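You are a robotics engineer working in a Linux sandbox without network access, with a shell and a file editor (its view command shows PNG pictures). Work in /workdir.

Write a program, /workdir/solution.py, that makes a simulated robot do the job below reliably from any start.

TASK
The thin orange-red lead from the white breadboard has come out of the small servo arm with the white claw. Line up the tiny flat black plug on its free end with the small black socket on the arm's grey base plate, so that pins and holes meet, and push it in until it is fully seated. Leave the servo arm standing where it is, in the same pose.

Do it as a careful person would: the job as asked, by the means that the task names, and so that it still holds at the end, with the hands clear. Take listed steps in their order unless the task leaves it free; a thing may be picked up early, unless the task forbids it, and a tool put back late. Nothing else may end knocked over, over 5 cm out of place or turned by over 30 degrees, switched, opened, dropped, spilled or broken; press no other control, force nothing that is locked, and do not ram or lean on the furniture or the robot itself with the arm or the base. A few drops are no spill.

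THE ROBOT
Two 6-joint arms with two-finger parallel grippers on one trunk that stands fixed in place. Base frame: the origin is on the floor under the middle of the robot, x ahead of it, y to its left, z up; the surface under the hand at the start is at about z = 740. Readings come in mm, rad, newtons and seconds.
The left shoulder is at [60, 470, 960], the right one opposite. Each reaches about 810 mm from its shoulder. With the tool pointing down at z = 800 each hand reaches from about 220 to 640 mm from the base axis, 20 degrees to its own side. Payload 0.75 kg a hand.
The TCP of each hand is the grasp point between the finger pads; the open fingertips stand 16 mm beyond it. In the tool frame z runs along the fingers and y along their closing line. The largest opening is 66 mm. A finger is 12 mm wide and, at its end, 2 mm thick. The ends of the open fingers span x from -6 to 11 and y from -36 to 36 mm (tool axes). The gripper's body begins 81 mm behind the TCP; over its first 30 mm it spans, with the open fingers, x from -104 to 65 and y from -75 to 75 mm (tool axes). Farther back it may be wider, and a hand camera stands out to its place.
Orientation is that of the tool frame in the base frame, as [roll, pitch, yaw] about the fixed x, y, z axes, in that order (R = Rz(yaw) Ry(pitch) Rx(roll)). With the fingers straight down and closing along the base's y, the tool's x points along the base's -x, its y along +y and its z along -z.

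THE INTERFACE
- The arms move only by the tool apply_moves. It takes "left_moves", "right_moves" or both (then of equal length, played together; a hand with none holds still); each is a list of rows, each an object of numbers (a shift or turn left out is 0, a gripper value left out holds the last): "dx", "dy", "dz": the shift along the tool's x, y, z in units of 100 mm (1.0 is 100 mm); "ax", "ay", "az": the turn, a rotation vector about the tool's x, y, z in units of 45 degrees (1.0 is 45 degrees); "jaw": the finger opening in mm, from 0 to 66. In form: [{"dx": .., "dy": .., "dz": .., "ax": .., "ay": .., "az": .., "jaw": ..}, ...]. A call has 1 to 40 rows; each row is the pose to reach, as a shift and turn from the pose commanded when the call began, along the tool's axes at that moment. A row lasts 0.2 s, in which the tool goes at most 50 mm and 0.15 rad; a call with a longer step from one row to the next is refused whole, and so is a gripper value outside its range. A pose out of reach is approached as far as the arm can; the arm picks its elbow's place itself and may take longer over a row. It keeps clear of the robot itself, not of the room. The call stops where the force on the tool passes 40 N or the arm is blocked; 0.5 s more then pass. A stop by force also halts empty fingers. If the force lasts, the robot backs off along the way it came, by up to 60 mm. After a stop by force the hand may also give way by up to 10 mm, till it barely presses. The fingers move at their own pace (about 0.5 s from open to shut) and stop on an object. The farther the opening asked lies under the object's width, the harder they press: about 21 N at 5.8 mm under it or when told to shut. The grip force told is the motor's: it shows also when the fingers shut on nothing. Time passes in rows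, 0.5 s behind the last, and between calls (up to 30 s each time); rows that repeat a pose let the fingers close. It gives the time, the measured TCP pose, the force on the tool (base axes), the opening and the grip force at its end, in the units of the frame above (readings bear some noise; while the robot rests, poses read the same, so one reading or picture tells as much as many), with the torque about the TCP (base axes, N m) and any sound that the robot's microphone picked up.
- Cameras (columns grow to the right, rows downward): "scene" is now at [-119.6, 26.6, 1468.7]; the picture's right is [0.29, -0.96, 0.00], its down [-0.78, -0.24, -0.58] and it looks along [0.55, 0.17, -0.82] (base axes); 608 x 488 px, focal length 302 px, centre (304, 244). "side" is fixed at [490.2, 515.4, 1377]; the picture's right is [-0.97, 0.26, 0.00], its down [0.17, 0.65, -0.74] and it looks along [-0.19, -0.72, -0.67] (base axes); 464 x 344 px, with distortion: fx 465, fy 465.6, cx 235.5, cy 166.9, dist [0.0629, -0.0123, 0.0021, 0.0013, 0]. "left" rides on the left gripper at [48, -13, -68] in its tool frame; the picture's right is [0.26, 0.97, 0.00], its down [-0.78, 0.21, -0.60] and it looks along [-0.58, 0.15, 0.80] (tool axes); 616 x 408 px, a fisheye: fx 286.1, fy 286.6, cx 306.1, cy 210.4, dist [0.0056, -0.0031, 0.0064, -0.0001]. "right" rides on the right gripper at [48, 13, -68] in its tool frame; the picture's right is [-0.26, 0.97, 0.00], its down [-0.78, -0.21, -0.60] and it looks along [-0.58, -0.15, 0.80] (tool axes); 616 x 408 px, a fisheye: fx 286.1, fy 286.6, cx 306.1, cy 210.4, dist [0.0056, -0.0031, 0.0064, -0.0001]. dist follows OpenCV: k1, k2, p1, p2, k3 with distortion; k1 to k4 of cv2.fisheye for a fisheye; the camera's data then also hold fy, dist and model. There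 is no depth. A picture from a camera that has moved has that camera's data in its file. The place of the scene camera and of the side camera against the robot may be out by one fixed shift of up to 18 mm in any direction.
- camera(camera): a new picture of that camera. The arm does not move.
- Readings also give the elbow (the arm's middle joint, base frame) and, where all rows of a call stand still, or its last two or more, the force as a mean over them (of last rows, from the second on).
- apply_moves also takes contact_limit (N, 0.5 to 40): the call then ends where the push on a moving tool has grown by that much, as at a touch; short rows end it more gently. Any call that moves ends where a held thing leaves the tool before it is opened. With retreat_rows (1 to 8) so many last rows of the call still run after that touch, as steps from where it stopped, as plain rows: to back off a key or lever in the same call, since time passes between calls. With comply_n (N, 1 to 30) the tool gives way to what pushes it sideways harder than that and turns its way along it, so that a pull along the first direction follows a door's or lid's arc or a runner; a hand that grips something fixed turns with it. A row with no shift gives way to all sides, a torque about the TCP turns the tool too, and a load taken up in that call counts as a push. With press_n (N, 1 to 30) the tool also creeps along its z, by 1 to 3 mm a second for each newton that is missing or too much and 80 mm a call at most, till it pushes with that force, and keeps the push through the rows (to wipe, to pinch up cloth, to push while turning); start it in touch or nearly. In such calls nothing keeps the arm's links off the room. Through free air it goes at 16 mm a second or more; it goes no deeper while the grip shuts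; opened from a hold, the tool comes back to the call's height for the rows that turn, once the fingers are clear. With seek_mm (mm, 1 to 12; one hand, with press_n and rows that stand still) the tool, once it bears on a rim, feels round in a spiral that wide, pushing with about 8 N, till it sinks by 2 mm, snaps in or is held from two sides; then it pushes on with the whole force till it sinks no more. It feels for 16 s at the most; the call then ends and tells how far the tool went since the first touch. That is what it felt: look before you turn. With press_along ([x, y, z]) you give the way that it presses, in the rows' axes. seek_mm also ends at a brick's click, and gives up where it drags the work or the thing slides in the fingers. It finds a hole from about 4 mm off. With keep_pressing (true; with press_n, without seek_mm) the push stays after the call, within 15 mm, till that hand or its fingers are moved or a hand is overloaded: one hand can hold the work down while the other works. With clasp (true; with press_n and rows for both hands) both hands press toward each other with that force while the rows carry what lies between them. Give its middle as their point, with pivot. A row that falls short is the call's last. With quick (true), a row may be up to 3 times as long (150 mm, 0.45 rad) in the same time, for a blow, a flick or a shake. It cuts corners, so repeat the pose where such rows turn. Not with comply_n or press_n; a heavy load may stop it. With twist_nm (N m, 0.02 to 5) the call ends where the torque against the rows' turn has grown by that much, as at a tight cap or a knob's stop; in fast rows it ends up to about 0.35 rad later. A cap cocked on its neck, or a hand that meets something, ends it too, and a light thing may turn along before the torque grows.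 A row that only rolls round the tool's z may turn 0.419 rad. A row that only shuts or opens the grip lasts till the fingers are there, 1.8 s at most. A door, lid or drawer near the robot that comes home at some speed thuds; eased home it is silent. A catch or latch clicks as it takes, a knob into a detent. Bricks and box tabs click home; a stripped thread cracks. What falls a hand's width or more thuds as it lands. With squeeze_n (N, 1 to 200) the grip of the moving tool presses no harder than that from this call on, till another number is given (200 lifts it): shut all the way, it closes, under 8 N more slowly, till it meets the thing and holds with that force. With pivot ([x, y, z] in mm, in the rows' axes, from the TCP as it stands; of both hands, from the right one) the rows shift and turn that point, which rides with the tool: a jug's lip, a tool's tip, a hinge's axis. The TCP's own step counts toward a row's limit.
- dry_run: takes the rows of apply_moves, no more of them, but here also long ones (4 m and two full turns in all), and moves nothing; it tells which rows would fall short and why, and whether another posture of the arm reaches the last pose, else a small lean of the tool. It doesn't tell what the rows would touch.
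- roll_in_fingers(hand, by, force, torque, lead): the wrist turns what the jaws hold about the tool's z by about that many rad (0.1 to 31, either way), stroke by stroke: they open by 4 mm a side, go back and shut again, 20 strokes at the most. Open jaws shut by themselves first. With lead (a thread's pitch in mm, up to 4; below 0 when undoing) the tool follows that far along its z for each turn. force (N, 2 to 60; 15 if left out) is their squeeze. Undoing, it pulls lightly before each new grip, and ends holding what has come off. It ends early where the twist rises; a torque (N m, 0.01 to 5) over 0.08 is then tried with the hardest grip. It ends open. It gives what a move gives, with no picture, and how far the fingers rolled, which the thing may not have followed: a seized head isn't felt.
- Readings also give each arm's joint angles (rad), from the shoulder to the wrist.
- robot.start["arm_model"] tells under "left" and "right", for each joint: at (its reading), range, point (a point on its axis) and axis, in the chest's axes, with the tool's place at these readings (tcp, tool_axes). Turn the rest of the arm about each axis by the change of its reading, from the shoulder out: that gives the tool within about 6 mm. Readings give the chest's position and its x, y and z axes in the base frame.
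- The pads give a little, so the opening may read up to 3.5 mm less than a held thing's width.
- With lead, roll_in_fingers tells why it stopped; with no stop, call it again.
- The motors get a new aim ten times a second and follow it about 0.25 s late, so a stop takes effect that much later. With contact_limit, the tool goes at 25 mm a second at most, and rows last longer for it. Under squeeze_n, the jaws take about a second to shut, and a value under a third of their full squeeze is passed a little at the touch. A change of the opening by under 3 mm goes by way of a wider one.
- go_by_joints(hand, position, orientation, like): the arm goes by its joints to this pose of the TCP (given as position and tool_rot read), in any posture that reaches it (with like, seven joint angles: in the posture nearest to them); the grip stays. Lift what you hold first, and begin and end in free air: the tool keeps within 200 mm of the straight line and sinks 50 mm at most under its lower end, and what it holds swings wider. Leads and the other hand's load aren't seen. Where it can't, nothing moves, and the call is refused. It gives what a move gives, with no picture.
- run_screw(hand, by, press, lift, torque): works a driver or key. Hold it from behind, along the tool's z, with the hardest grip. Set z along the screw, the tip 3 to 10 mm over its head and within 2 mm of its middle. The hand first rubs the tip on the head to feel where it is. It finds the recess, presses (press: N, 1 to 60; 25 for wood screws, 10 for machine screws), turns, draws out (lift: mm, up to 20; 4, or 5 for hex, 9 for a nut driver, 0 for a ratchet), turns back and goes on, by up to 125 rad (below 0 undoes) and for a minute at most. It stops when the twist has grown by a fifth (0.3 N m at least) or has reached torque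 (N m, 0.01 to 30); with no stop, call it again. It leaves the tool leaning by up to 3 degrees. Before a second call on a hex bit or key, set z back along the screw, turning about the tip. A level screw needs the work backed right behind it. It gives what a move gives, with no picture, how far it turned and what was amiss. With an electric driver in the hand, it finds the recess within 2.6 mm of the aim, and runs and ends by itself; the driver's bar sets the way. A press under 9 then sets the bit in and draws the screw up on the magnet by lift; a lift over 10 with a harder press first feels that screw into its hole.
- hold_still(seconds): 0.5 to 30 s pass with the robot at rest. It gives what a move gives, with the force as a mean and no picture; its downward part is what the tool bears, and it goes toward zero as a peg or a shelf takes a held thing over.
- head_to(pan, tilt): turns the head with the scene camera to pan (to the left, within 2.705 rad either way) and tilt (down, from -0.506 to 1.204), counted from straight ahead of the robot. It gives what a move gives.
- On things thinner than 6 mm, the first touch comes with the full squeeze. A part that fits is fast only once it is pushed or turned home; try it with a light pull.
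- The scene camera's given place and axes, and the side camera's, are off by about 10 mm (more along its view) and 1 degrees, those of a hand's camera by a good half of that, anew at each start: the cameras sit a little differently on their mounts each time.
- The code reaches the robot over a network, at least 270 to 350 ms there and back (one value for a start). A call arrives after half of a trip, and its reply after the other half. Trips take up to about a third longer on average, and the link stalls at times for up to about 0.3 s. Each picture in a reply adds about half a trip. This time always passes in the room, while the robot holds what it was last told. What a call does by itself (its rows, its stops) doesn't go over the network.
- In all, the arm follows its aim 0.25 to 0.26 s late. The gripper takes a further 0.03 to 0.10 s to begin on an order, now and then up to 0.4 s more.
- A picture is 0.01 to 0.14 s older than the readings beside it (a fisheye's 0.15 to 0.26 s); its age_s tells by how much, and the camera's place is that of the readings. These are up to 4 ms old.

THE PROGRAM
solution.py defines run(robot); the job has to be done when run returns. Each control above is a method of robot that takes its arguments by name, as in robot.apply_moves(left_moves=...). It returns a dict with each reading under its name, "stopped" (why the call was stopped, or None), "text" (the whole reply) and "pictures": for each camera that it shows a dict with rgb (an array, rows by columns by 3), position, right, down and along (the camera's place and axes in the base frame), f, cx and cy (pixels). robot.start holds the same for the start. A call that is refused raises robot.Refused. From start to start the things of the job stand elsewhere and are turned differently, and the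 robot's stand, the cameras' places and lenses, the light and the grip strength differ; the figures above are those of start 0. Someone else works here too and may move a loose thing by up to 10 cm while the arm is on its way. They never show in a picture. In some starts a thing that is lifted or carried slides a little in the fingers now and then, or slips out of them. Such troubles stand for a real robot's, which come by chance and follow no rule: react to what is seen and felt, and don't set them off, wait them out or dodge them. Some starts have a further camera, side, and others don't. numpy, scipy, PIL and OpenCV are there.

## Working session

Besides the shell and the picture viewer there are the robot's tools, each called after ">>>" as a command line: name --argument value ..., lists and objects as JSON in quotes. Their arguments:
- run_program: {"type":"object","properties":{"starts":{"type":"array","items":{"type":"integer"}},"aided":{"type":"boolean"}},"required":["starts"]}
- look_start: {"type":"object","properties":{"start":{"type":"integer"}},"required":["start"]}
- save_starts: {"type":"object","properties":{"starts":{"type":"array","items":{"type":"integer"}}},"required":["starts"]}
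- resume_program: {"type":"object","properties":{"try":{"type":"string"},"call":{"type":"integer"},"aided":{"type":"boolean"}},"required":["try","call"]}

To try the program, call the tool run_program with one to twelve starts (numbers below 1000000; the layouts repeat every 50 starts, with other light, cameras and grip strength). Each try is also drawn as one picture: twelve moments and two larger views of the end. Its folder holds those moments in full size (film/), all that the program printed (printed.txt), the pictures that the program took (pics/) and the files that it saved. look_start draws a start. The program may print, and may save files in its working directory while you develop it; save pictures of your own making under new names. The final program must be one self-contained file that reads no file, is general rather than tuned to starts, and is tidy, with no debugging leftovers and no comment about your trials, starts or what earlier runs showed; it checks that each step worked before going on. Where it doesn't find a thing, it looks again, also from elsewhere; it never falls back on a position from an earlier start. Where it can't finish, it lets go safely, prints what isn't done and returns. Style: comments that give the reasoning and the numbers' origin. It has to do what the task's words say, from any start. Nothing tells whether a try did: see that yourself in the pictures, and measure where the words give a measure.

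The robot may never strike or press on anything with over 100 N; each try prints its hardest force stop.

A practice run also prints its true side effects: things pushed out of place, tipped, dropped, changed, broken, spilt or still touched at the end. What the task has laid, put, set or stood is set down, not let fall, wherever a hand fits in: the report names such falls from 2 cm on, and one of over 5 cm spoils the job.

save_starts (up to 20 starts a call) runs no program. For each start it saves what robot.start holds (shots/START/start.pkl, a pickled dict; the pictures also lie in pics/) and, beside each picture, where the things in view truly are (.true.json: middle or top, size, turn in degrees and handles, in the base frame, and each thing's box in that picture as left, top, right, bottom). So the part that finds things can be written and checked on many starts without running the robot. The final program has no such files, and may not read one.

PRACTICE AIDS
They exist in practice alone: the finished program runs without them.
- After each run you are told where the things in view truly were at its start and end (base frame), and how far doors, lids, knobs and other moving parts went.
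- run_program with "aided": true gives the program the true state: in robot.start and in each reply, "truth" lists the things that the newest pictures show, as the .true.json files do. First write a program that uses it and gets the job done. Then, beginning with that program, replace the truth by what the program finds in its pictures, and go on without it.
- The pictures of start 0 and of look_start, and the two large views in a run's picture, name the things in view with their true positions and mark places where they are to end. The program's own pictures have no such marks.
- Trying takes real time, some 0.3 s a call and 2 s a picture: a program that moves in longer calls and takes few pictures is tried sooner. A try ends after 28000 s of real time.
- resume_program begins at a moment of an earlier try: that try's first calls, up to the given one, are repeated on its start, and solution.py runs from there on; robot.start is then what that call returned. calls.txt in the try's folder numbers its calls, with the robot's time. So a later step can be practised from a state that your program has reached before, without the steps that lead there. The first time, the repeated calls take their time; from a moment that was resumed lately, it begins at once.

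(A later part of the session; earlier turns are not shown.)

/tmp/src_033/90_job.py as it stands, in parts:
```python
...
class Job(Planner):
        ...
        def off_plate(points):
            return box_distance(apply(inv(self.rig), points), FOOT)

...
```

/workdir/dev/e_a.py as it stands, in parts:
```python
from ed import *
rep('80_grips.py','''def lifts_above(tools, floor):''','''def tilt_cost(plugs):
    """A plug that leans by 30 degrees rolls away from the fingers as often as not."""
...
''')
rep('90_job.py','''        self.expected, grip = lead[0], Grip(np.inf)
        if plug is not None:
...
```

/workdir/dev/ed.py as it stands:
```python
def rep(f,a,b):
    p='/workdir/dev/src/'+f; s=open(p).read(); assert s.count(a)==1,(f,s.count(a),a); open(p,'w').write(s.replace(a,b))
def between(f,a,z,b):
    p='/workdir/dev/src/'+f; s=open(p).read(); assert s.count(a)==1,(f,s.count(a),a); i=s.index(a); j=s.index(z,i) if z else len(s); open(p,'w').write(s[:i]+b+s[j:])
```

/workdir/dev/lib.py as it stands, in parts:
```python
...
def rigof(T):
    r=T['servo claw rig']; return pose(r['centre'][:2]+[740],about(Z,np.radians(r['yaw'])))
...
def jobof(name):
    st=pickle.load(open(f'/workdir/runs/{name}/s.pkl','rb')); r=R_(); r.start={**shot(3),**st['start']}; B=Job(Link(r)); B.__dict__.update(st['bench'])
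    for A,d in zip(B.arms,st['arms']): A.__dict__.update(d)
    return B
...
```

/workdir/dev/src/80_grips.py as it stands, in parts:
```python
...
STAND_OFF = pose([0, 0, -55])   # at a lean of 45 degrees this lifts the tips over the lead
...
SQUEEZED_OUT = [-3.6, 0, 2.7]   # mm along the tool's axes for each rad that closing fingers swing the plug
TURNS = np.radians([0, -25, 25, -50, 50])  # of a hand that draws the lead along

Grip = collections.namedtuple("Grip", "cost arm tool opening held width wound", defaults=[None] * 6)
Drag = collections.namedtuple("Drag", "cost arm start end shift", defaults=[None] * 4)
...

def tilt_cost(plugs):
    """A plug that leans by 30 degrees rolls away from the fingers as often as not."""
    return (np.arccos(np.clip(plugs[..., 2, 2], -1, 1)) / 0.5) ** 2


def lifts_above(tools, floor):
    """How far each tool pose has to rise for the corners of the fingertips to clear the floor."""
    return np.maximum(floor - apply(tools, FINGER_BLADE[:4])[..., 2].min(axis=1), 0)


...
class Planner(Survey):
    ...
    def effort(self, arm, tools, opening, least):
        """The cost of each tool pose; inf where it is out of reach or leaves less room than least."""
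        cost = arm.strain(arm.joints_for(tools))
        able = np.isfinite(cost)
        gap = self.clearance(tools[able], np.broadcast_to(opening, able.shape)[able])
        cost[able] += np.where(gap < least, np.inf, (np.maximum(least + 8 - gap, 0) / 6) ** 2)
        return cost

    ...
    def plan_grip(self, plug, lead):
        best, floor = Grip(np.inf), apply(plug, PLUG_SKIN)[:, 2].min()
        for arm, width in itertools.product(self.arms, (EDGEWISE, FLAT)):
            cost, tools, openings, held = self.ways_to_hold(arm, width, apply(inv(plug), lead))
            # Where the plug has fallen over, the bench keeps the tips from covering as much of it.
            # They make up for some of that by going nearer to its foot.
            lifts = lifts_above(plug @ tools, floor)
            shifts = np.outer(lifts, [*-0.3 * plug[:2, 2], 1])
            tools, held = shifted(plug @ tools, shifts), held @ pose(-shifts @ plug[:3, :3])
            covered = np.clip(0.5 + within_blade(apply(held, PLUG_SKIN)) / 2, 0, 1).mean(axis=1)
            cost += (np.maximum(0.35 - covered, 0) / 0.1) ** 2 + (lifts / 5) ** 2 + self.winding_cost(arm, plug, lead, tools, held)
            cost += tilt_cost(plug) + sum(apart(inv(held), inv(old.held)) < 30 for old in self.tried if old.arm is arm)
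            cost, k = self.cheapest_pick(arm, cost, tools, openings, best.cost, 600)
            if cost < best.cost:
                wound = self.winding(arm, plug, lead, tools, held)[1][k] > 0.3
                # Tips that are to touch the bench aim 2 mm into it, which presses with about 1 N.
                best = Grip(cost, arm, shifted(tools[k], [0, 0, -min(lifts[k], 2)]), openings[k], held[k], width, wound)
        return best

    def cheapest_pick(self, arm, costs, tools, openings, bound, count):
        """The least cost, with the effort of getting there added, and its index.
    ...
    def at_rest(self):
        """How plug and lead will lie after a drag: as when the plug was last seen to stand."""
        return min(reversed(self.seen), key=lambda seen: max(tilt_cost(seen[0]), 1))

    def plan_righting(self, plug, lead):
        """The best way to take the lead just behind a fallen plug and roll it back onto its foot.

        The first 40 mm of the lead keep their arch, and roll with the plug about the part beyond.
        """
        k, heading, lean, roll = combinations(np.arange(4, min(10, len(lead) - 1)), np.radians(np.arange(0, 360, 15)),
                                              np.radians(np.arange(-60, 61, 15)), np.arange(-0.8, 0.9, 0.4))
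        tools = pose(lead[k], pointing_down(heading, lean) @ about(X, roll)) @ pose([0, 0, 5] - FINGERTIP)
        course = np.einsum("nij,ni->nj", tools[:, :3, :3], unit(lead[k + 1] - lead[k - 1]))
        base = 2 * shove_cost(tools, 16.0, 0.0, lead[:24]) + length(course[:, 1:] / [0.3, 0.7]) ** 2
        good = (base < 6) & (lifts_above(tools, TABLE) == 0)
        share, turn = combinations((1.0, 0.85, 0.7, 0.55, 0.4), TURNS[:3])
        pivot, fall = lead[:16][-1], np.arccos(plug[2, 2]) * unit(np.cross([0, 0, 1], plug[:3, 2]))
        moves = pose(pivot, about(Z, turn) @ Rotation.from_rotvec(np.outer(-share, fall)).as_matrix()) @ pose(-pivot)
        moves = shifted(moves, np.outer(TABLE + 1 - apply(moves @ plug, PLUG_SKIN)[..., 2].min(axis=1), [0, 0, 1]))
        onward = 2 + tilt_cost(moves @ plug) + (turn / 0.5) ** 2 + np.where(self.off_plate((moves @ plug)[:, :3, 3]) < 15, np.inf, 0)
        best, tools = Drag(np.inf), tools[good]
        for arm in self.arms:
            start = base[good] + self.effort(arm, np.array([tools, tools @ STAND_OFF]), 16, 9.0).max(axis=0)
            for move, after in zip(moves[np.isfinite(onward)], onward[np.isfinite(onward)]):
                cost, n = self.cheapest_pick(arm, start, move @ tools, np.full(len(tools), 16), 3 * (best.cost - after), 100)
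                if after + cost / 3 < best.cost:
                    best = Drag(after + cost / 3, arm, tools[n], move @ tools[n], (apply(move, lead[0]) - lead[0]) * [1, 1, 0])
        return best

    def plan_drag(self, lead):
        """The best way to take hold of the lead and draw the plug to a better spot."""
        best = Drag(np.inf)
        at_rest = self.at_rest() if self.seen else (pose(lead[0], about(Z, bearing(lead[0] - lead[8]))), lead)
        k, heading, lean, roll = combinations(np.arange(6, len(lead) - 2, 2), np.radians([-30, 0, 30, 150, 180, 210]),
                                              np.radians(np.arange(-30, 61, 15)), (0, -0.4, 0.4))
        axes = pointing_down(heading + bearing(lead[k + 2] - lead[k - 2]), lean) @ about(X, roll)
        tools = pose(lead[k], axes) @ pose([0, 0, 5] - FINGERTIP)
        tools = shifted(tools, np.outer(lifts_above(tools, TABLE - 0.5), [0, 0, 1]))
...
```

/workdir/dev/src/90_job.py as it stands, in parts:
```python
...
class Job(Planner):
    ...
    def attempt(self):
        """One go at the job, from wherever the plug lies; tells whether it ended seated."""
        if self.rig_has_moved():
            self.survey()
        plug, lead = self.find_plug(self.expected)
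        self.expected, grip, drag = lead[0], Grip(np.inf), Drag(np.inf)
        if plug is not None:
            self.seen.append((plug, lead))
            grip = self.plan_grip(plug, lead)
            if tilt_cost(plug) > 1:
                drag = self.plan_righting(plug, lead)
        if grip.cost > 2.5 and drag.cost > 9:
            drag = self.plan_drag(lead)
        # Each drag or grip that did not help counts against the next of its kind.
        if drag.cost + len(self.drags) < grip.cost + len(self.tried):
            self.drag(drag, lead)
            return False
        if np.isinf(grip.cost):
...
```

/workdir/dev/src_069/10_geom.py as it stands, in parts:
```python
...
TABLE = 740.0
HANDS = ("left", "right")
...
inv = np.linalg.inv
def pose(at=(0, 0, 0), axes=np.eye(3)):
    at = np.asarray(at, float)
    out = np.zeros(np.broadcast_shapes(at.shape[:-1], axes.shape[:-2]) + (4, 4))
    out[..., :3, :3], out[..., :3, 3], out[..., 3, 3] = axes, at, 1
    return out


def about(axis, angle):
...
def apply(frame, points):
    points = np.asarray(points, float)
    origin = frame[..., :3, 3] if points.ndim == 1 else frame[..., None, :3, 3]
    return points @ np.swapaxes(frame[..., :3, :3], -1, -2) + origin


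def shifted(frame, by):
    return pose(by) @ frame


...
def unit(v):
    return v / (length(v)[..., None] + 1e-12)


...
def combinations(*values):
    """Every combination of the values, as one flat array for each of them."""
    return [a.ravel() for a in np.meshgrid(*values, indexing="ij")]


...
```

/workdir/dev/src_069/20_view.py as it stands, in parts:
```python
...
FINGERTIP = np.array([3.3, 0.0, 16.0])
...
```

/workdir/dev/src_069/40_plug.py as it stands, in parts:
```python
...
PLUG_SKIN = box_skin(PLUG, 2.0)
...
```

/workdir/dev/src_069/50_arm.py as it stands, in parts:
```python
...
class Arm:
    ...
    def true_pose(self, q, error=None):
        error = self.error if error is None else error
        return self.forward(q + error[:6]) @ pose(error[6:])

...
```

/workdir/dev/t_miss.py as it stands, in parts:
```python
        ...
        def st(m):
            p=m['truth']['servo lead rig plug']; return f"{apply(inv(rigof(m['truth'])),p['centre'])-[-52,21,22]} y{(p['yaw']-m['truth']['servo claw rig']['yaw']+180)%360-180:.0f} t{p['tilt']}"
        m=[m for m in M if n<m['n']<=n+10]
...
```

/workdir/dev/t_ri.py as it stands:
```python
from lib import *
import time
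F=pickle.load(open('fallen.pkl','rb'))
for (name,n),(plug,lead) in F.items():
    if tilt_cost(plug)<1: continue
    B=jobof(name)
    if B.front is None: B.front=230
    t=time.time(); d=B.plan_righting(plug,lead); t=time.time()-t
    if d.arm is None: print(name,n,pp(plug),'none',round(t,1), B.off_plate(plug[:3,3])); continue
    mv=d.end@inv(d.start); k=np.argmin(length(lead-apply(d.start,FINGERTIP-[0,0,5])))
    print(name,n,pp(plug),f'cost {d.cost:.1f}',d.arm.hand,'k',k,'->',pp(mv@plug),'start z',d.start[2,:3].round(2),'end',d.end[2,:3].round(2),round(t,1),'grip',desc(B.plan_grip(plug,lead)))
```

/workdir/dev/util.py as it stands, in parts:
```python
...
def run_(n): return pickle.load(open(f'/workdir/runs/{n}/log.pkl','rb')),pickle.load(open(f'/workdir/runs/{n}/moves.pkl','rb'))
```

>>> resume_program --try "071_start521786" --call 312 --aided true

```text
start 521786: the program ran to its end; ended at 938 s after 205 calls; force stops 0; side effects: none; picture: runs/079_start521786/film.png
truly, at the start (base frame, mm): servo lead rig plug middle [498.0, 46.0, 746.0], turned -112.0 degrees; servo claw rig middle [443.0, -158.0, 765.0], turned 173.0 degrees; claw boom middle [398.0, -143.0, 826.0], turned to -0.0 degrees (shut -25.0, open 50.0); claw thumb middle [303.0, -162.0, 828.0], turned to 17.5 degrees (shut 0.0, open 35.0); claw finger middle [308.0, -122.0, 828.0], turned to 17.5 degrees (shut 0.0, open 35.0); claw wrist middle [344.0, -140.0, 815.0], turned to 0.0 degrees (shut -75.0, open 75.0); claw turntable middle [443.0, -154.0, 815.0], turned to -0.0 degrees (shut -75.0, open 75.0); pan knob middle [524.0, 219.0, 769.0], turned to 0.0 degrees (shut -150.0, open 150.0); roll knob middle [544.0, 194.0, 769.0], turned to -0.0 degrees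 (shut -150.0, open 150.0); knob board middle [572.0, 187.0, 760.0], turned -52.0 degrees; crocodile clip middle [600.0, 262.0, 800.0], turned -142.0 degrees; claw wire middle [616.0, 244.0, 798.0]; roll wire middle [603.0, 266.0, 793.0]; pan wire middle [605.0, 265.0, 794.0]; crocodile clip middle [658.0, 188.0, 793.0], turned -142.0 degrees; tilt wire middle [649.0, 230.0, 801.0]
truly, at the end (base frame, mm): servo lead rig plug middle [491.0, -184.0, 762.0], turned 174.0 degrees; servo claw rig middle [442.0, -158.0, 765.0], turned 174.0 degrees; claw thumb middle [302.0, -163.0, 827.0], turned to 17.5 degrees (shut 0.0, open 35.0); stripboard middle [525.0, -695.0, 748.0], turned -84.0 degrees; claw boom middle [397.0, -144.0, 825.0], turned to -0.8 degrees (shut -25.0, open 50.0); claw turntable middle [442.0, -154.0, 815.0], turned to -0.0 degrees (shut -75.0, open 75.0); pan knob middle [524.0, 219.0, 769.0], turned to 0.0 degrees (shut -150.0, open 150.0); claw wrist middle [343.0, -141.0, 813.0], turned to 0.4 degrees (shut -75.0, open 75.0); claw finger middle [306.0, -124.0, 826.0], turned to 17.5 degrees (shut 0.0, open 35.0); roll knob middle [544.0, 194.0, 769.0], turned to -0.0 degrees (shut -150.0, open 150.0); test cube middle [700.0, -435.0, 748.0], turned -78.0 degrees; pliers middle [607.0, -715.0, 748.0], turned -94.0 degrees; weight disc middle [648.0, 263.0, 768.0], turned -102.0 degrees; breadboard middle [684.0, 271.0, 806.0], turned -142.0 degrees; fibreboard base plate middle [682.0, 350.0, 742.0], turned -113.0 degrees; knob board middle [572.0, 187.0, 760.0], turned -52.0 degrees
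truly, parts that move: claw boom turns from -25 (shut) to 50 (open) degrees: -0 at the start, -0.8 to -0 on the way, -0.8 at the end; claw thumb turns from 0 (shut) to 35 (open) degrees: 17.5 at the start, 17.5 to 17.5 on the way, 17.5 at the end; claw finger turns from 0 (shut) to 35 (open) degrees: 17.5 at the start, 17.5 to 17.5 on the way, 17.5 at the end; claw wrist turns from -75 (shut) to 75 (open) degrees: 0 at the start, 0 to 0.4 on the way, 0.4 at the end; claw turntable turns from -75 (shut) to 75 (open) degrees: -0 at the start, -0 to -0 on the way, -0 at the end; pan knob turns from -150 (shut) to 150 (open) degrees: 0 at the start, 0 to 0 on the way, 0 at the end; roll knob turns from -150 (shut) to 150 (open) degrees: -0 at the start, -0 to -0 on the way, -0 at the end; claw knob turns from -150 (shut) to 150 (open) degrees: 0 at the start, 0 to 0 on the way, 0 at the end
stored s.pkl 32
[43] [ 525.8 -100.6  744.9] yaw -167 tilt 46 46 grip 4.6 right w3 lean 29 open 19
   wound 0.00 est 484
aim [ 0. -1. -0.] 1.03
lead 1.6 1.0
dragged 4.05 right [ 7.6 11. ] -25.0
[80] [518.9 -86.3 745.1] yaw 172 tilt 32 46 grip 5.9 right w12 lean 16 open 20
   wound 0.31 est 484
aim [0. 0. 0.] 0.99
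lead 0.7 1.0
dragged 3.22 right [ 2.7 -0.3] 0.0
[116] [517.6 -82.7 745.7] yaw 170 tilt 29 46 grip 6.1 right w3 lean 7 open 17
   wound 0.31 est 484
aim [-2. -0. -0.] 0.94
lead 1.2 1.0
dragged 2.96 right [ 4.8 -0.7] 0.0
[152] [521.3 -88.4 745.6] yaw 179 tilt 21 46 grip 4.0 right w3 lean -21 open 27
   wound 0.00 est 484
  [184] ['heard: snap']
ins 0 -1 0 [-0.1 -0.5 -0.1 -0.1  0.1 -0.2] 2.3
END 205 937.9 TRUE [491.0, -184.0, 762.0] inrig [-51.4  20.7  22. ] yaw 174.0 tilt 0
```

```bash
cd /workdir/dev; cat t_pop.py; cat strip.py; python - <<'EOF'
from lib import *
np.set_printoptions(precision=1,suppress=True,linewidth=200)
name='078_start521183'
L,M=run_(name); B=jobof(name)
for m in M:
    if 96<=m['n']<=182 and (m['n']>155 or m['n']%4==0):
        p=m['truth']['servo lead rig plug']; a=B.arms[HANDS.index(m['hand'])]
        T=inv(B.rig)@a.true_pose(m['q'])
        print(m['n'],m['tag'],round(m['t'],1),apply(inv(rigof(m['truth'])),p['centre'])-[-52,21,22],f"y{(p['yaw']-m['truth']['servo claw rig']['yaw']+180)%360-180:.0f} t{p['tilt']}",m['w'],apply(T,FINGERTIP),T[:3,2].round(2)*10,m['F'])
EOF
grep -n 'held\|hover\|socket\|seat' ../runs/078_start521183/detail.txt
```

```text
from lib import *
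np.set_printoptions(precision=1,suppress=True,linewidth=200)
for a in sys.argv[1:]:
    name,r=a.split(':'); n0,n1=map(int,r.split('-')); L,M=run_(name); B=jobof(name); first=None
    for m in M:
        if n0<=m['n']<=n1:
            A=B.arms[HANDS.index(m['hand'])]; T=inv(B.rig@SEAT)@A.true_pose(m['q'])@pose(FINGERTIP)
            if first is None: first=T
            p=m['truth']['servo lead rig plug']
            print(m['n'],m['tag'],'tip',T[:3,3],np.degrees(Rotation.from_matrix(T[:3,:3]@first[:3,:3].T).as_rotvec()),'w',m['w'],'F',np.array(m['F']),'plug',apply(inv(rigof(m['truth'])),p['centre'])-[-52,21,22],p['yaw'],p['tilt'])
from lib import *
# strip.py run:n0-n1 ... : hand pictures round the fingertips, and the plug's true course
ims=[]
for a in sys.argv[1:]:
    name,r=a.split(':'); n0,n1=map(int,r.split('-')); L,M=run_(name)
    for e in L:
        if e['cam']!='scene' and n0<=e['n']<=n1 and e['tag']!='view_of':
            v=getview(e); p=e['truth']['servo lead rig plug']; c=v.pixels(apply(inv(e['mount']),FINGERTIP)).astype(int)
            im=show(v,k=1.25,crop=(c[0]-100,c[1]-100,c[0]+100,c[1]+70),g=0.7); cv2.putText(im,f"{name[-3:]} {e['n']} {e['tag']} y{p['yaw']:.0f} t{p['tilt']}",(2,12),0,0.45,(255,0,0),1); ims.append(im)
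    last=None
    for m in M:
        if n0<=m['n']<=n1:
            p=m['truth']['servo lead rig plug']; s=f"w{m['w']:.0f} {np.array(p['centre'],int).tolist()} {p['yaw']:.0f} {p['tilt']}"
            if s!=last: print(m['n'],m['tag'][0],s,end='; ')
            last=s
    print()
if ims: mont(ims,5,'/tmp/a.png')
100 creep 534.1 [-3.8  1.3  7. ] y-2 t11 11.4 [-56.5  22.1  31.3] [ 5.6 -1.  -8.2] [1.5, -1.5, 2.9]
104 creep 538.0 [ 0.9 -0.2  4. ] y-2 t10 11.4 [-51.8  20.2  27.8] [ 5.7 -1.  -8.2] [2.8, -8.5, 2.9]
108 creep 542.2 [ 0.9 -0.2  0. ] y-2 t11 11.4 [-51.8  21.2  24.2] [ 5.6 -1.  -8.2] [-4.5, 10.5, 4.8]
112 creep 546.7 [2.8 2.3 1. ] y-2 t10 11.4 [-49.   22.5  24.7] [ 5.7 -0.9 -8.2] [5.8, -18.0, -8.8]
116 creep 551.1 [ 3.8 -1.1  1. ] y-2 t11 11.4 [-49.   20.   25.3] [ 5.6 -1.  -8.2] [3.9, -13.1, -3.0]
120 creep 555.3 [ 4.7 -1.4 -1. ] y-3 t10 11.2 [-47.7  18.6  23.2] [ 5.7 -1.1 -8.1] [6.4, -20.5, 6.9]
124 creep 560.4 [-1.6  1.7  1. ] y-2 t10 11.2 [-53.7  22.2  25.1] [ 5.7 -1.  -8.2] [-3.0, 9.4, 4.4]
128 creep 564.7 [-0.   0.1 -1. ] y-3 t10 11.2 [-52.9  21.1  23.3] [ 5.7 -1.  -8.1] [6.5, -21.3, 8.1]
132 creep 569.6 [5.4 0.5 2. ] y-3 t10 11.2 [-47.3  21.6  26.1] [ 5.6 -1.  -8.2] [-8.1, 24.7, 5.2]
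136 creep 573.8 [ 6.  -0.8 -1. ] y-3 t10 11.2 [-46.2  19.9  23.5] [ 5.7 -1.  -8.2] [-1.7, 1.7, 3.5]
140 creep 578.6 [-2.6  2.   4. ] y-2 t10 11.2 [-54.9  22.5  28.1] [ 5.7 -1.  -8.2] [-0.3, 3.4, -5.6]
144 creep 582.9 [-3.8  1.3  2. ] y-2 t10 11.2 [-56.1  21.7  25.9] [ 5.7 -1.  -8.2] [-2.8, 8.9, 3.2]
148 creep 587.8 [1.2 0.8 4. ] y-3 t11 11.2 [-50.8  21.3  28.2] [ 5.6 -1.  -8.2] [2.2, -5.9, -8.1]
152 creep 592.3 [2.2 0.4 1. ] y-3 t10 11.2 [-50.5  21.   25.2] [ 5.7 -1.  -8.2] [-1.2, 6.6, 4.1]
156 creep 596.4 [ 0.9 -0.2 -1. ] y-3 t10 11.2 [-51.2  20.4  23.3] [ 5.7 -1.  -8.2] [0.5, -4.3, 8.4]
157 creep 597.7 [ 0.9 -0.2  0. ] y-3 t15 11.2 [-50.9  20.2  23.8] [ 4.9 -1.  -8.6] [-0.7, 5.3, -2.9]
158 creep 599.0 [ 0.6 -1.2 -1. ] y-3 t20 11.2 [-51.1  19.2  23.1] [ 4.3 -0.9 -9. ] [-4.3, 9.5, 11.4]
159 creep 600.2 [ 1.6 -1.5 -1. ] y-3 t25 11.2 [-50.8  19.5  23.4] [ 3.4 -0.8 -9.4] [-9.1, 20.2, 8.3]
160 creep 601.7 [ 1.6 -1.5  0. ] y-3 t17 11.2 [-51.   19.2  23.6] [ 4.6 -1.  -8.8] [2.5, -5.8, 9.0]
161 creep 603.1 [ 0.9 -0.2  0. ] y-3 t11 11.2 [-51.7  20.5  23.7] [ 5.6 -1.1 -8.2] [2.3, -4.3, 8.7]
162 creep 604.4 [-0.   0.1  0. ] y-3 t6 11.2 [-52.1  20.9  23.5] [ 6.3 -1.1 -7.7] [-5.4, 19.4, 9.2]
163 creep 605.8 [-0.   0.1  0. ] y-3 t0 11.4 [-52.9  20.5  23.5] [ 7.  -1.1 -7.1] [-2.1, 11.9, 8.9]
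164 creep 606.8 [-0.   0.1  0. ] y-3 t0 11.4 [-52.8  20.4  23.4] [ 7.  -1.1 -7.1] [3.3, -14.9, 12.9]
165 creep 607.9 [-0.   0.1  0. ] y-3 t0 11.4 [-52.9  20.4  23.2] [ 7.  -1.1 -7.1] [1.4, -0.1, 20.3]
166 creep 608.9 [-0.   0.1  0. ] y-3 t0 11.4 [-52.9  20.3  23.1] [ 7.  -1.1 -7.1] [5.1, -18.7, 20.2]
167 creep 609.9 [-0.   0.1  0. ] y-3 t0 11.4 [-52.9  20.3  23.1] [ 7.  -1.1 -7.1] [4.7, -17.1, 19.8]
168 creep 611.2 [-0.   0.1  0. ] y-3 t0 11.4 [-53.   20.5  23.3] [ 7.  -1.1 -7.1] [0.1, 5.6, 11.8]
169 ease_off 612.6 [-0.   0.1  0. ] y-3 t0 11.4 [-53.   20.5  23.5] [ 7.  -1.1 -7.1] [0.8, 0.5, 4.5]
170 grip 614.7 [-0.   0.1  0. ] y-3 t0 16.4 [-55.   21.6  20.9] [ 6.9 -1.1 -7.2] [0.3, -1.7, 3.3]
171 creep 615.9 [-0.   0.1  0. ] y-3 t0 20.3 [-53.5  20.9  22.1] [ 6.9 -1.1 -7.1] [7.2, -28.1, -10.1]
172 creep 617.5 [-0.   0.1  0. ] y-3 t0 25.5 [-53.8  20.7  22. ] [ 6.9 -1.1 -7.1] [6.7, -27.5, -9.5]
173 creep 618.5 [-0.   0.1  0. ] y-3 t0 25.5 [-54.9  21.8  22.4] [ 6.9 -1.1 -7.2] [4.2, -10.8, -9.1]
174 creep 619.6 [-0.   0.1  0. ] y-3 t0 25.5 [-56.1  21.   25.8] [ 6.8 -1.1 -7.2] [8.0, -25.6, -8.6]
175 creep 620.6 [-0.   0.1  0. ] y-3 t0 25.5 [-57.5  21.5  26.6] [ 6.8 -1.1 -7.3] [8.8, -25.8, -9.8]
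176 creep 621.6 [-0.   0.1  0. ] y-3 t0 25.5 [-60.5  22.   27.9] [ 6.7 -1.1 -7.4] [4.4, -11.5, -8.5]
177 creep 622.6 [-0.   0.1  0. ] y-3 t0 25.5 [-63.1  22.4  30.9] [ 6.6 -1.  -7.5] [7.6, -25.6, -9.5]
178 creep 623.6 [-0.   0.1  0. ] y-3 t0 25.5 [-66.5  23.2  34.4] [ 6.4 -1.1 -7.6] [8.3, -27.4, -7.7]
179 creep 624.7 [-0.   0.1  0. ] y-3 t0 25.5 [-71.4  24.   38.4] [ 6.3 -1.1 -7.7] [8.6, -25.4, -9.1]
180 follow 626.3 [-22.   19.9 -14. ] y-85 t23 25.5 [-96.9  27.4  58.8] [ 5.4 -1.  -8.4] [4.4, -16.1, -7.3]
182 follow 632.1 [-22.3  22.1 -15. ] y-81 t14 25.5 [142.5 508.8 241.1] [ -0.   0. -10.] [-9.1, -0.6, -6.4]
12:95 held 11.2 [-0.02 -0.06  0.08] [-1.49 -3.18  2.06] 0.9175084175084176
13:95 held [281.8  80.4 765.6] yaw -116 tilt 21 TRUE [285.0, 77.0, 764.0] inrig [-62.6 166.5  24. ] yaw -116.0 tilt 30
15:96 seat 0.4545481955948088 [0. 0. 0. 0. 0. 0.]
16:98 held 11.4 [0.15 0.04 0.02] [-0.14 -1.52  0.5 ] 0.8875
17:98 held [320.9 -31.  769.5] yaw -7 tilt 19 TRUE [326.0, -33.0, 768.0] inrig [-57.6  49.2  28. ] yaw -2.0 tilt 26
18:98 seat 0.43776734719014365 [0. 0. 0. 0. 0. 0.]
19:101 socket [-0.53  0.03  0.77] [0.02 0.27 0.03] 0.918918918918919
20:101 hover [-57.3  22.2  29.6] yaw 0 tilt 0 TRUE [336.0, -58.0, 769.0] inrig [-55.8  22.3  29. ] yaw 16.0 tilt 11
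89:207 held 11.2 [ 1.57  0.19 -0.04] [-1.16  0.85  1.64] 0.8771551724137931
90:207 held [308.  -32.9 760.2] yaw -64 tilt 13 TRUE [311.0, -33.0, 761.0] inrig [-71.9  53.8  21. ] yaw -66.0 tilt 14
92:208 seat 0.9124389630922809 [0. 0. 0. 0. 0. 0.]
93:210 held 11.2 [ 0.    0.12 -0.03] [-0.29  0.14  0.06] 0.9083333333333333
94:210 held [309.6 -31.9 758.5] yaw -61 tilt 13 TRUE [313.0, -33.0, 760.0] inrig [-70.   53.2  20. ] yaw -63.0 tilt 14
95:210 seat 0.8482499640852511 [0. 0. 0. 0. 0. 0.]
97:214 socket [-0.39  0.03  0.9 ] [-0.06  0.26 -0.03] 0.8823529411764706
98:214 hover [-58.8  22.5  28.3] yaw 0 tilt 0 TRUE [331.0, -59.0, 770.0] inrig [-60.9  22.9  30. ] yaw 15.0 tilt 2
```

```bash
cd /workdir/dev; cat > e_b.py <<'EOF'
from ed import *
between('80_grips.py','def tilt_cost(plugs):','def lifts_above','''def tilt_of(plug):
    return np.arccos(np.clip(plug[2, 2], -1, 1))


''')
rep('80_grips.py','''TURNS = np.radians([0, -25, 25, -50, 50])  # of a hand that draws the lead along
''','''TURNS = np.radians([0, -25, 25, -50, 50])  # of a hand that draws the lead along
FALLEN = np.radians(30)         # a plug that leans more rolls away from the fingers as often as not
''')
rep('80_grips.py','''            cost += tilt_cost(plug) + sum(''','''            cost += (tilt_of(plug) / FALLEN) ** 2 + sum(''')
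rep('80_grips.py','max(tilt_cost(seen[0]), 1)','max(tilt_of(seen[0]), FALLEN)')
between('80_grips.py','        share, turn = combinations((1.0','    def plan_drag','''        # Let go, it springs back by some 15 degrees, so it is best rolled that far past upright.
        left, turn = combinations(np.arange(0, 0.7 * tilt_of(plug), 0.2), TURNS[:3])
        rolls = np.outer(tilt_of(plug) + 0.25 - left, unit(np.cross(plug[:3, 2], [0, 0, 1])))
        moves = pose(lead[:16][-1], about(Z, turn) @ Rotation.from_rotvec(rolls).as_matrix()) @ pose(-lead[:16][-1])
        moves = shifted(moves, np.outer(TABLE + 1 - apply(moves @ plug, PLUG_SKIN)[..., 2].min(axis=1), [0, 0, 1]))
        onward = 2 + (left / FALLEN) ** 2 + (turn / 0.5) ** 2
        free = self.off_plate((moves @ plug)[:, :3, 3]) > 15
        best, tools = Drag(np.inf), tools[good]
        for arm in self.arms:
            start = base[good] + self.effort(arm, np.array([tools, tools @ STAND_OFF]), 16, 9.0).max(axis=0)
            for move, after in zip(moves[free], onward[free]):
                cost, n = self.cheapest_pick(arm, start, move @ tools, np.full(len(tools), 16), 3 * (best.cost - after), 100)
                if after + cost / 3 < best.cost:
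                    best = Drag(after + cost / 3, arm, tools[n], move @ tools[n], (apply(move, lead[0]) - lead[0]) * [1, 1, 0])
        return best

''')
rep('90_job.py','if tilt_cost(plug) > 1:','if tilt_of(plug) > FALLEN:')
EOF
python e_b.py; sed -i 's/tilt_cost(plug)<1/tilt_of(plug)<FALLEN/' t_ri.py; python t_ri.py; ./mk.sh
```

```text
050_start24 127 [423.7  47.7 746.8] yaw 91 tilt 69 cost 3.3 left k 5 -> [422.4  43.5 747.7] yaw 113 tilt 9 start z [-0.   -0.39 -0.92] end [ 0.6   0.38 -0.7 ] 0.2 grip 12.3 right w3 lean 29 open 27
050_start24 164 [495.8  54.9 747.8] yaw 62 tilt 67 cost 2.9 left k 4 -> [493.   52.1 747.2] yaw 82 tilt 3 start z [-0.    0.72 -0.7 ] end [-0.81 -0.08 -0.58] 0.1 grip 9.8 right w3 lean 39 open 27
050_start24 211 [500.3  59.8 747.1] yaw 51 tilt 57 cost 3.3 left k 4 -> [486.1  50.2 747.3] yaw 93 tilt 3 start z [-0.    0.39 -0.92] end [-0.68 -0.3  -0.66] 0.1 grip 8.3 right w3 lean 43 open 17
050_start24 295 [433.4  39.7 746.4] yaw 83 tilt 70 cost 3.7 left k 4 -> [431.7  35.6 747.7] yaw 107 tilt 9 start z [-0.26 -0.38 -0.89] end [ 0.66  0.05 -0.75] 0.2 grip 11.4 right w3 lean 25 open 27
061_start442 156 [361.7  73.7 745.8] yaw -1 tilt 48 cost 2.3 left k 6 -> [371.9  72.3 747.4] yaw 2 tilt 14 start z [-0.87  0.   -0.5 ] end [-0.13  0.71 -0.69] 0.8 grip none
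061_start442 193 [364.8  56.3 743.7] yaw -0 tilt 64 cost 2.4 left k 8 -> [380.5  56.3 747.1] yaw -1 tilt 3 start z [ 0.5   0.   -0.87] end [-0.37 -0.65 -0.67] 0.9 grip none
061_start442 231 [265.8  99.6 741.6] yaw -60 tilt 81 cost 2.9 left k 8 -> [276.4  81.5 747.2] yaw -61 tilt 9 start z [ 0.71  0.   -0.71] end [-0.13 -0.82 -0.55] 1.0 grip none
061_start442 316 [240.9 141.6 746.7] yaw -52 tilt 88 cost 3.9 left k 5 -> [255.3 114.7 747.2] yaw -80 tilt 9 start z [-0.71 -0.28 -0.65] end [-0.04  0.81 -0.59] 1.3 grip none
061_start442 425 [275.5 147.5 741.9] yaw -103 tilt 86 cost 2.8 left k 9 -> [270.  124.2 747.2] yaw -105 tilt 9 start z [-0.5  -0.34 -0.8 ] end [ 0.14  0.74 -0.66] 1.0 grip 17.4 right w12 lean -28 open 20
061_start442 525 [264.9 151.7 742.6] yaw -100 tilt 71 cost 2.3 left k 9 -> [259.  113.8 747.1] yaw -101 tilt 3 start z [-0.5  -0.34 -0.8 ] end [-0.05  0.77 -0.64] 1.1 grip 8.5 right w3 lean 7 open 21
064_start542 109 [368.8  79.6 744.6] yaw 28 tilt 48 cost 2.1 left k 7 -> [383.2  87.3 747.2] yaw 28 tilt 14 start z [-0.71 -0.28 -0.65] end [ 0.1   0.31 -0.95] 0.8 grip none
064_start542 146 [373.1 116.  746. ] yaw 50 tilt 55 cost 2.3 left k 5 -> [363.8 109.2 747.7] yaw 58 tilt 14 start z [ 0.5   0.34 -0.8 ] end [-0.45 -0.28 -0.85] 0.4 grip 11.8 right w12 lean 44 open 20
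068_start615 40 [319.1  95.3 745.7] yaw -54 tilt 34 cost 2.2 left k 8 -> [316.5  99.  747.2] yaw -54 tilt 14 start z [ 0.5  -0.34 -0.8 ] end [ 0.23  0.43 -0.88] 0.6 grip 6.0 left w3 lean -15 open 19
075_start521183 41 [281.9  90.  741.9] yaw -100 tilt 89 cost 3.3 left k 8 -> [278.8  72.6 747.3] yaw -107 tilt 9 start z [-0.26  0.38 -0.89] end [ 0.37 -0.73 -0.57] 1.1 grip 15.3 right w12 lean -38 open 20
075_start521183 87 [277.9  92.9 741.7] yaw -103 tilt 90 cost 3.1 left k 9 -> [273.7  74.3 747.2] yaw -102 tilt 9 start z [-0.26  0.38 -0.89] end [ 0.41 -0.7  -0.59] 1.0 grip 16.2 right w12 lean -36 open 20
075_start521183 129 [268.5  87.7 743.4] yaw -102 tilt 88 cost 3.9 left k 9 -> [264.9  71.2 747.5] yaw -112 tilt 20 start z [-0.26  0.38 -0.89] end [ 0.69 -0.27 -0.67] 1.0 grip none
1917 ../solution.py
```

>>> resume_program --try "050_start24" --call 127 --aided true

```text
start 24: the program ran to its end; ended at 994 s after 327 calls; force stops 1, the hardest at 40 N; side effects: rig plug was not pressed home; picture: runs/080_start24/film.png
truly, at the start (base frame, mm): servo lead rig plug middle [456.0, 176.0, 746.0], turned 36.0 degrees; servo claw rig middle [432.0, -114.0, 765.0], turned -159.0 degrees; claw finger middle [295.0, -145.0, 828.0], turned to 17.5 degrees (shut 0.0, open 35.0); claw boom middle [385.0, -122.0, 826.0], turned to -0.0 degrees (shut -25.0, open 50.0); claw thumb middle [309.0, -182.0, 828.0], turned to 17.5 degrees (shut 0.0, open 35.0); claw wrist middle [336.0, -144.0, 815.0], turned to 0.0 degrees (shut -75.0, open 75.0); claw turntable middle [431.0, -111.0, 815.0], turned to -0.0 degrees (shut -75.0, open 75.0); roll knob middle [494.0, 294.0, 769.0], turned to -0.0 degrees (shut -150.0, open 150.0); tilt knob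 middle [513.0, 269.0, 769.0], turned to -50.0 degrees (shut -150.0, open 150.0); pan knob middle [474.0, 319.0, 769.0], turned to 0.0 degrees (shut -150.0, open 150.0); claw knob middle [533.0, 244.0, 769.0], turned to 0.0 degrees (shut -150.0, open 150.0); knob board middle [522.0, 287.0, 760.0], turned -52.0 degrees; servo lead middle [585.0, 226.0, 758.0]; claw wire middle [566.0, 344.0, 798.0]; crocodile clip middle [609.0, 288.0, 793.0], turned -142.0 degrees; pan wire middle [555.0, 365.0, 794.0]
truly, at the end (base frame, mm): servo lead rig plug middle [426.0, 161.0, 748.0], turned 52.0 degrees; servo claw rig middle [432.0, -114.0, 765.0], turned -159.0 degrees; stripboard middle [475.0, -595.0, 748.0], turned -84.0 degrees; tilt knob middle [513.0, 269.0, 769.0], turned to -50.0 degrees (shut -150.0, open 150.0); pliers middle [557.0, -616.0, 748.0], turned -94.0 degrees; weight disc middle [599.0, 363.0, 768.0], turned -102.0 degrees; breadboard middle [634.0, 371.0, 806.0], turned -142.0 degrees; knob board middle [522.0, 287.0, 760.0], turned -52.0 degrees; claw thumb middle [309.0, -182.0, 828.0], turned to 17.5 degrees (shut 0.0, open 35.0); claw knob middle [533.0, 244.0, 769.0], turned to 0.0 degrees (shut -150.0, open 150.0); crocodile clip middle [608.0, 288.0, 793.0], turned -142.0 degrees; fibreboard base plate middle [632.0, 450.0, 742.0], turned -113.0 degrees; claw finger middle [295.0, -145.0, 828.0], turned to 17.5 degrees (shut 0.0, open 35.0); claw wrist middle [336.0, -144.0, 815.0], turned to 0.0 degrees (shut -75.0, open 75.0); claw boom middle [385.0, -122.0, 826.0], turned to -0.0 degrees (shut -25.0, open 50.0); test cube middle [650.0, -335.0, 748.0], turned -78.0 degrees
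truly, parts that move: claw finger turns from 0 (shut) to 35 (open) degrees: 17.5 at the start, 17.5 to 17.5 on the way, 17.5 at the end; claw boom turns from -25 (shut) to 50 (open) degrees: -0 at the start, -0 to -0 on the way, -0 at the end; claw thumb turns from 0 (shut) to 35 (open) degrees: 17.5 at the start, 17.5 to 17.5 on the way, 17.5 at the end; claw wrist turns from -75 (shut) to 75 (open) degrees: 0 at the start, 0 to 0 on the way, 0 at the end; claw turntable turns from -75 (shut) to 75 (open) degrees: -0 at the start, -0 to -0 on the way, -0 at the end; roll knob turns from -150 (shut) to 150 (open) degrees: -0 at the start, -0 to -0 on the way, 0 at the end; tilt knob turns from -150 (shut) to 150 (open) degrees: -50 at the start, -50 to -50 on the way, -50 at the end; pan knob turns from -150 (shut) to 150 (open) degrees: 0 at the start, 0 to 0 on the way, 0 at the end
stored s.pkl 31
[41] [423.2  47.5 747.1] yaw 92 tilt 69 46 grip 10.4 right w3 lean 28 open 27
   wound 0.00 est 496
aim [ 0. -1. -0.] 1.01
lead 1.4 1.0
dragged 3.36 left [0.5 2.1] -0.0
[80] [418.5  48.9 747.7] yaw 15 tilt 72 46 grip 13.6 left w3 lean -16 open 11
   wound 0.20 est 496
aim [-1.  0.  0.] 0.98
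lead 1.2 1.0
dragged 3.53 left [-5.5 11.1] -21.0
[116] [401.2  67.3 747.7] yaw -33 tilt 68 46 grip 13.0 left w3 lean -12 open 11
   wound 0.20 est 496
aim [-1. -1.  0.] 1.06
lead 1.8 1.0
dragged 2.43 left [ 3.3 15.4] -0.0
[152] [392.   93.7 747.8] yaw -37 tilt 67 46 grip 12.8 left w3 lean -10 open 11
   wound 0.20 est 496
aim [-1. -1.  0.] 1.02
lead 1.0 1.0
dragged 2.36 left [ 3.1 13. ] 0.0
[188] [374.6 119.8 748. ] yaw -62 tilt 66 46 grip 12.9 left w3 lean -10 open 14
   wound 0.20 est 496
aim [0. 0. 0.] 1.0
lead 0.8 1.0
dragged 2.23 left [ 7.7 18.7] 0.0
[227] [403.9 186.3 746.3] yaw -39 tilt 90 46 grip 17.4 left w3 lean -32 open 14
   wound 0.20 est 496
aim [0. 0. 0.] 1.0
  [239] ['stopped in row 1 (left hand): the force on the tool passed its limit at 40 N (the readings are from after the stop); the commanded pose is now the measured one']
[240] the left hand did not get there: stopped in row 1 (left hand): the force on the tool passed its limit at 40 N (the readings are from after the stop); the commanded pose is now the measured one @play<_logged<grip<close_on
[259] [403.6 180.3 746.1] yaw -36 tilt 90 46 grip 18.4 left w3 lean -35 open 17
   wound 0.20 est 496
aim [0. 1. 0.] 0.93
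lead 1.0 1.0
dragged 3.9 left [-4.  -1.6] 21.0
[297] [372.  204.3 748.1] yaw -97 tilt 67 41 grip none
aim [-1.  0. -0.] 1.0
lead 1.0 1.0
dragged 7.95 left [ 59.1 -47.9] -0.0
Not done: the plug is not in its socket.
END 327 993.6 TRUE [426.0, 161.0, 748.0] inrig [ -92.9 -258.9    8. ] yaw 52.0 tilt 119
```

>>> resume_program --try "061_start442" --call 193 --aided true

```text
start 442: the program ran to its end; ended at 1131 s after 303 calls; force stops 0; side effects: none; picture: runs/081_start442/film.png
truly, at the start (base frame, mm): servo lead rig plug middle [503.0, 117.0, 746.0], turned 17.0 degrees; servo claw rig middle [468.0, -119.0, 765.0], turned 151.0 degrees; claw thumb middle [337.0, -70.0, 828.0], turned to 17.5 degrees (shut 0.0, open 35.0); claw finger middle [356.0, -35.0, 828.0], turned to 17.5 degrees (shut 0.0, open 35.0); claw wrist middle [383.0, -66.0, 815.0], turned to 0.0 degrees (shut -75.0, open 75.0); claw boom middle [432.0, -89.0, 826.0], turned to -0.0 degrees (shut -25.0, open 50.0); claw turntable middle [470.0, -116.0, 815.0], turned to -0.0 degrees (shut -75.0, open 75.0); knob board middle [572.0, 287.0, 760.0], turned -52.0 degrees; servo lead middle [625.0, 202.0, 757.0]; crocodile clip middle [600.0, 362.0, 800.0], turned -142.0 degrees; claw wire middle [616.0, 344.0, 798.0]; crocodile clip middle [659.0, 288.0, 793.0], turned -142.0 degrees; roll wire middle [603.0, 366.0, 793.0]; pan wire middle [605.0, 365.0, 794.0]; tilt wire middle [649.0, 330.0, 801.0]
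truly, at the end (base frame, mm): servo lead rig plug middle [373.0, 354.0, 747.0], turned 104.0 degrees; servo claw rig middle [468.0, -119.0, 765.0], turned 151.0 degrees; stripboard middle [525.0, -595.0, 748.0], turned -84.0 degrees; crocodile clip middle [578.0, 330.0, 800.0], turned -159.0 degrees; servo lead middle [504.0, 286.0, 766.0]; knob board middle [529.0, 268.0, 760.0], turned -69.0 degrees; pliers middle [607.0, -616.0, 748.0], turned -94.0 degrees; weight disc middle [649.0, 363.0, 768.0], turned -102.0 degrees; breadboard middle [661.0, 314.0, 806.0], turned -159.0 degrees; crocodile clip middle [611.0, 242.0, 793.0], turned -159.0 degrees; fibreboard base plate middle [682.0, 451.0, 742.0], turned -113.0 degrees; claw turntable middle [470.0, -116.0, 815.0], turned to -0.0 degrees (shut -75.0, open 75.0); claw boom middle [432.0, -89.0, 826.0], turned to -0.0 degrees (shut -25.0, open 50.0); test cube middle [700.0, -335.0, 748.0], turned -78.0 degrees; screw dish middle [730.0, -410.0, 753.0], turned -90.0 degrees; claw thumb middle [337.0, -70.0, 828.0], turned to 17.5 degrees (shut 0.0, open 35.0)
truly, parts that move: claw thumb turns from 0 (shut) to 35 (open) degrees: 17.5 at the start, 17.5 to 17.5 on the way, 17.5 at the end; claw finger turns from 0 (shut) to 35 (open) degrees: 17.5 at the start, 17.5 to 17.5 on the way, 17.5 at the end; claw wrist turns from -75 (shut) to 75 (open) degrees: 0 at the start, 0 to 0 on the way, 0 at the end; claw boom turns from -25 (shut) to 50 (open) degrees: -0 at the start, -0 to -0 on the way, -0 at the end; claw turntable turns from -75 (shut) to 75 (open) degrees: -0 at the start, -0 to -0 on the way, -0 at the end; claw knob turns from -150 (shut) to 150 (open) degrees: 0 at the start, 0 to 0 on the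 way, 0 at the end; tilt knob turns from -150 (shut) to 150 (open) degrees: -50 at the start, -50 to -50 on the way, -50 at the end; roll knob turns from -150 (shut) to 150 (open) degrees: -0 at the start, -0 to -0 on the way, -0 at the end
stored s.pkl 29
[39] [364.9  56.6 744. ] yaw -1 tilt 66 46 grip none
aim [0. 0. 0.] 0.96
lead 0.6 1.0
dragged 2.8 left [-10.4   0.1] 0.0
[82] [405.4 102.1 747.6] yaw -124 tilt 47 29 grip 5.5 right w3 lean 6 open 17
   wound 0.00 est 553
aim [-1.  1.  0.] 0.95
lead 1.2 1.0
dragged 2.15 left [6.9 0.1] -0.0
[118] [414.9 108.4 748.4] yaw -118 tilt 44 30 grip 25.0 right w3 lean 17 open 19
   wound 1.00 est 553
aim [1. 0. 0.] 1.01
lead 1.2 1.0
dragged 2.11 left [ 5.1 -0.3] -0.0
[157] [383.2 122.1 747.5] yaw -166 tilt 62 46 grip none
aim [0. 0. 0.] 0.99
lead 0.4 1.0
dragged 2.69 left [ 0.8 -4.1] 0.0
[196] [409.5 125.4 747.1] yaw 45 tilt 72 34 grip none
aim [0. 0. 0.] 1.0
lead 1.8 1.0
dragged 3.16 left [ 1.5 -1.1] -0.0
[234] [403.4 131.4 744.6] yaw 169 tilt 80 32 grip none
aim [ 1. -1.  0.] 1.0
lead 1.0 1.0
dragged 4.8 left [-25.8  -4.9] 21.0
[273] [368.9 131.6 741.1] yaw -175 tilt 89 46 grip none
aim [-1.  0.  0.] 1.0
lead 1.2 1.0
dragged 3.21 left [-22.9  -2.2] -0.0
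  [302] ['heard: thud']
Not done: the plug is not in its socket.
END 303 1130.4 TRUE [373.0, 354.0, 747.0] inrig [ 312.4 -367.6    7. ] yaw 104.0 tilt 80
```

```bash
cd /workdir/dev; python strip.py 080_start24:48-70 080_start24:88-108 080_start24:124-144 081_start442:48-70 081_start442:90-110 081_start442:126-146
```

```text
48 c w16 [420, 51, 747] 142 70; 50 c w16 [420, 51, 747] 143 70; 54 g w2 [416, 51, 747] 160 70; 55 f w2 [414, 51, 747] 150 59; 58 f w1 [413, 46, 748] 134 13; 59 c w1 [413, 46, 747] 133 13; 60 c w1 [412, 46, 746] 133 12; 62 g w7 [416, 47, 746] 115 15; 63 c w11 [420, 45, 746] 91 21; 64 c w16 [422, 43, 746] 63 27; 65 c w16 [422, 44, 746] 59 30; 66 c w16 [422, 45, 746] 58 25; 67 c w16 [422, 45, 746] 56 22; 68 c w16 [422, 45, 747] 51 13; 69 c w16 [422, 44, 747] 46 14; 70 c w16 [423, 47, 748] 37 34; 
88 c w16 [417, 52, 748] 17 73; 89 c w16 [416, 53, 748] 16 74; 92 g w1 [414, 46, 748] 4 69; 93 f w1 [412, 47, 748] 1 64; 94 f w1 [398, 65, 748] -16 21; 95 c w1 [399, 65, 748] -16 23; 96 c w1 [399, 65, 748] -15 24; 98 g w6 [399, 71, 748] -15 67; 99 c w10 [399, 71, 748] -15 67; 100 c w15 [399, 71, 748] -15 67; 
124 c w16 [399, 71, 748] -15 69; 125 c w16 [398, 71, 748] -16 70; 127 c w16 [398, 71, 748] -16 69; 128 g w2 [398, 71, 748] -10 73; 129 f w2 [396, 72, 748] -11 66; 130 f w2 [404, 95, 756] 7 33; 131 c w2 [403, 95, 752] 7 33; 132 c w2 [403, 95, 749] 5 30; 134 g w7 [391, 97, 748] -16 66; 135 c w11 [390, 97, 748] -18 67; 136 c w16 [390, 97, 748] -17 67; 
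48 c w16 [362, 59, 744] 1 65; 51 g w1 [357, 60, 746] 41 67; 52 f w1 [355, 62, 749] 42 68; 55 f w1 [372, 63, 746] 17 8; 56 c w1 [372, 63, 747] 17 8; 57 c w1 [371, 62, 747] 16 8; 59 g w6 [377, 68, 749] 43 20; 60 c w9 [387, 73, 747] 107 76; 61 c w15 [397, 98, 748] -123 55; 62 c w15 [401, 103, 749] -110 49; 63 c w15 [402, 104, 749] -108 48; 64 c w15 [402, 104, 749] -107 47; 
90 c w16 [402, 104, 749] -107 47; 94 g w1 [411, 105, 758] -91 70; 95 f w1 [411, 106, 759] -91 71; 96 f w1 [410, 107, 754] -110 26; 97 c w1 [408, 108, 748] -110 29; 98 c w1 [408, 108, 748] -111 30; 100 g w6 [411, 110, 749] -105 44; 101 c w10 [411, 110, 749] -105 44; 102 c w15 [411, 110, 749] -105 44; 
126 c w16 [411, 110, 749] -105 44; 131 g w1 [415, 111, 752] -96 55; 132 f w1 [415, 113, 753] -96 55; 135 f w1 [404, 113, 754] -97 15; 136 c w1 [406, 111, 751] -97 14; 137 c w1 [405, 111, 750] -97 14; 139 g w6 [390, 111, 749] -123 29; 140 c w10 [387, 118, 749] -135 32; 141 c w15 [384, 123, 749] -144 34; 142 c w15 [383, 124, 748] -145 32; 143 c w15 [385, 125, 749] -147 36; 144 c w15 [382, 127, 749] -159 44; 145 c w15 [380, 124, 748] -167 59; 146 c w15 [380, 124, 748] -167 61; 
```

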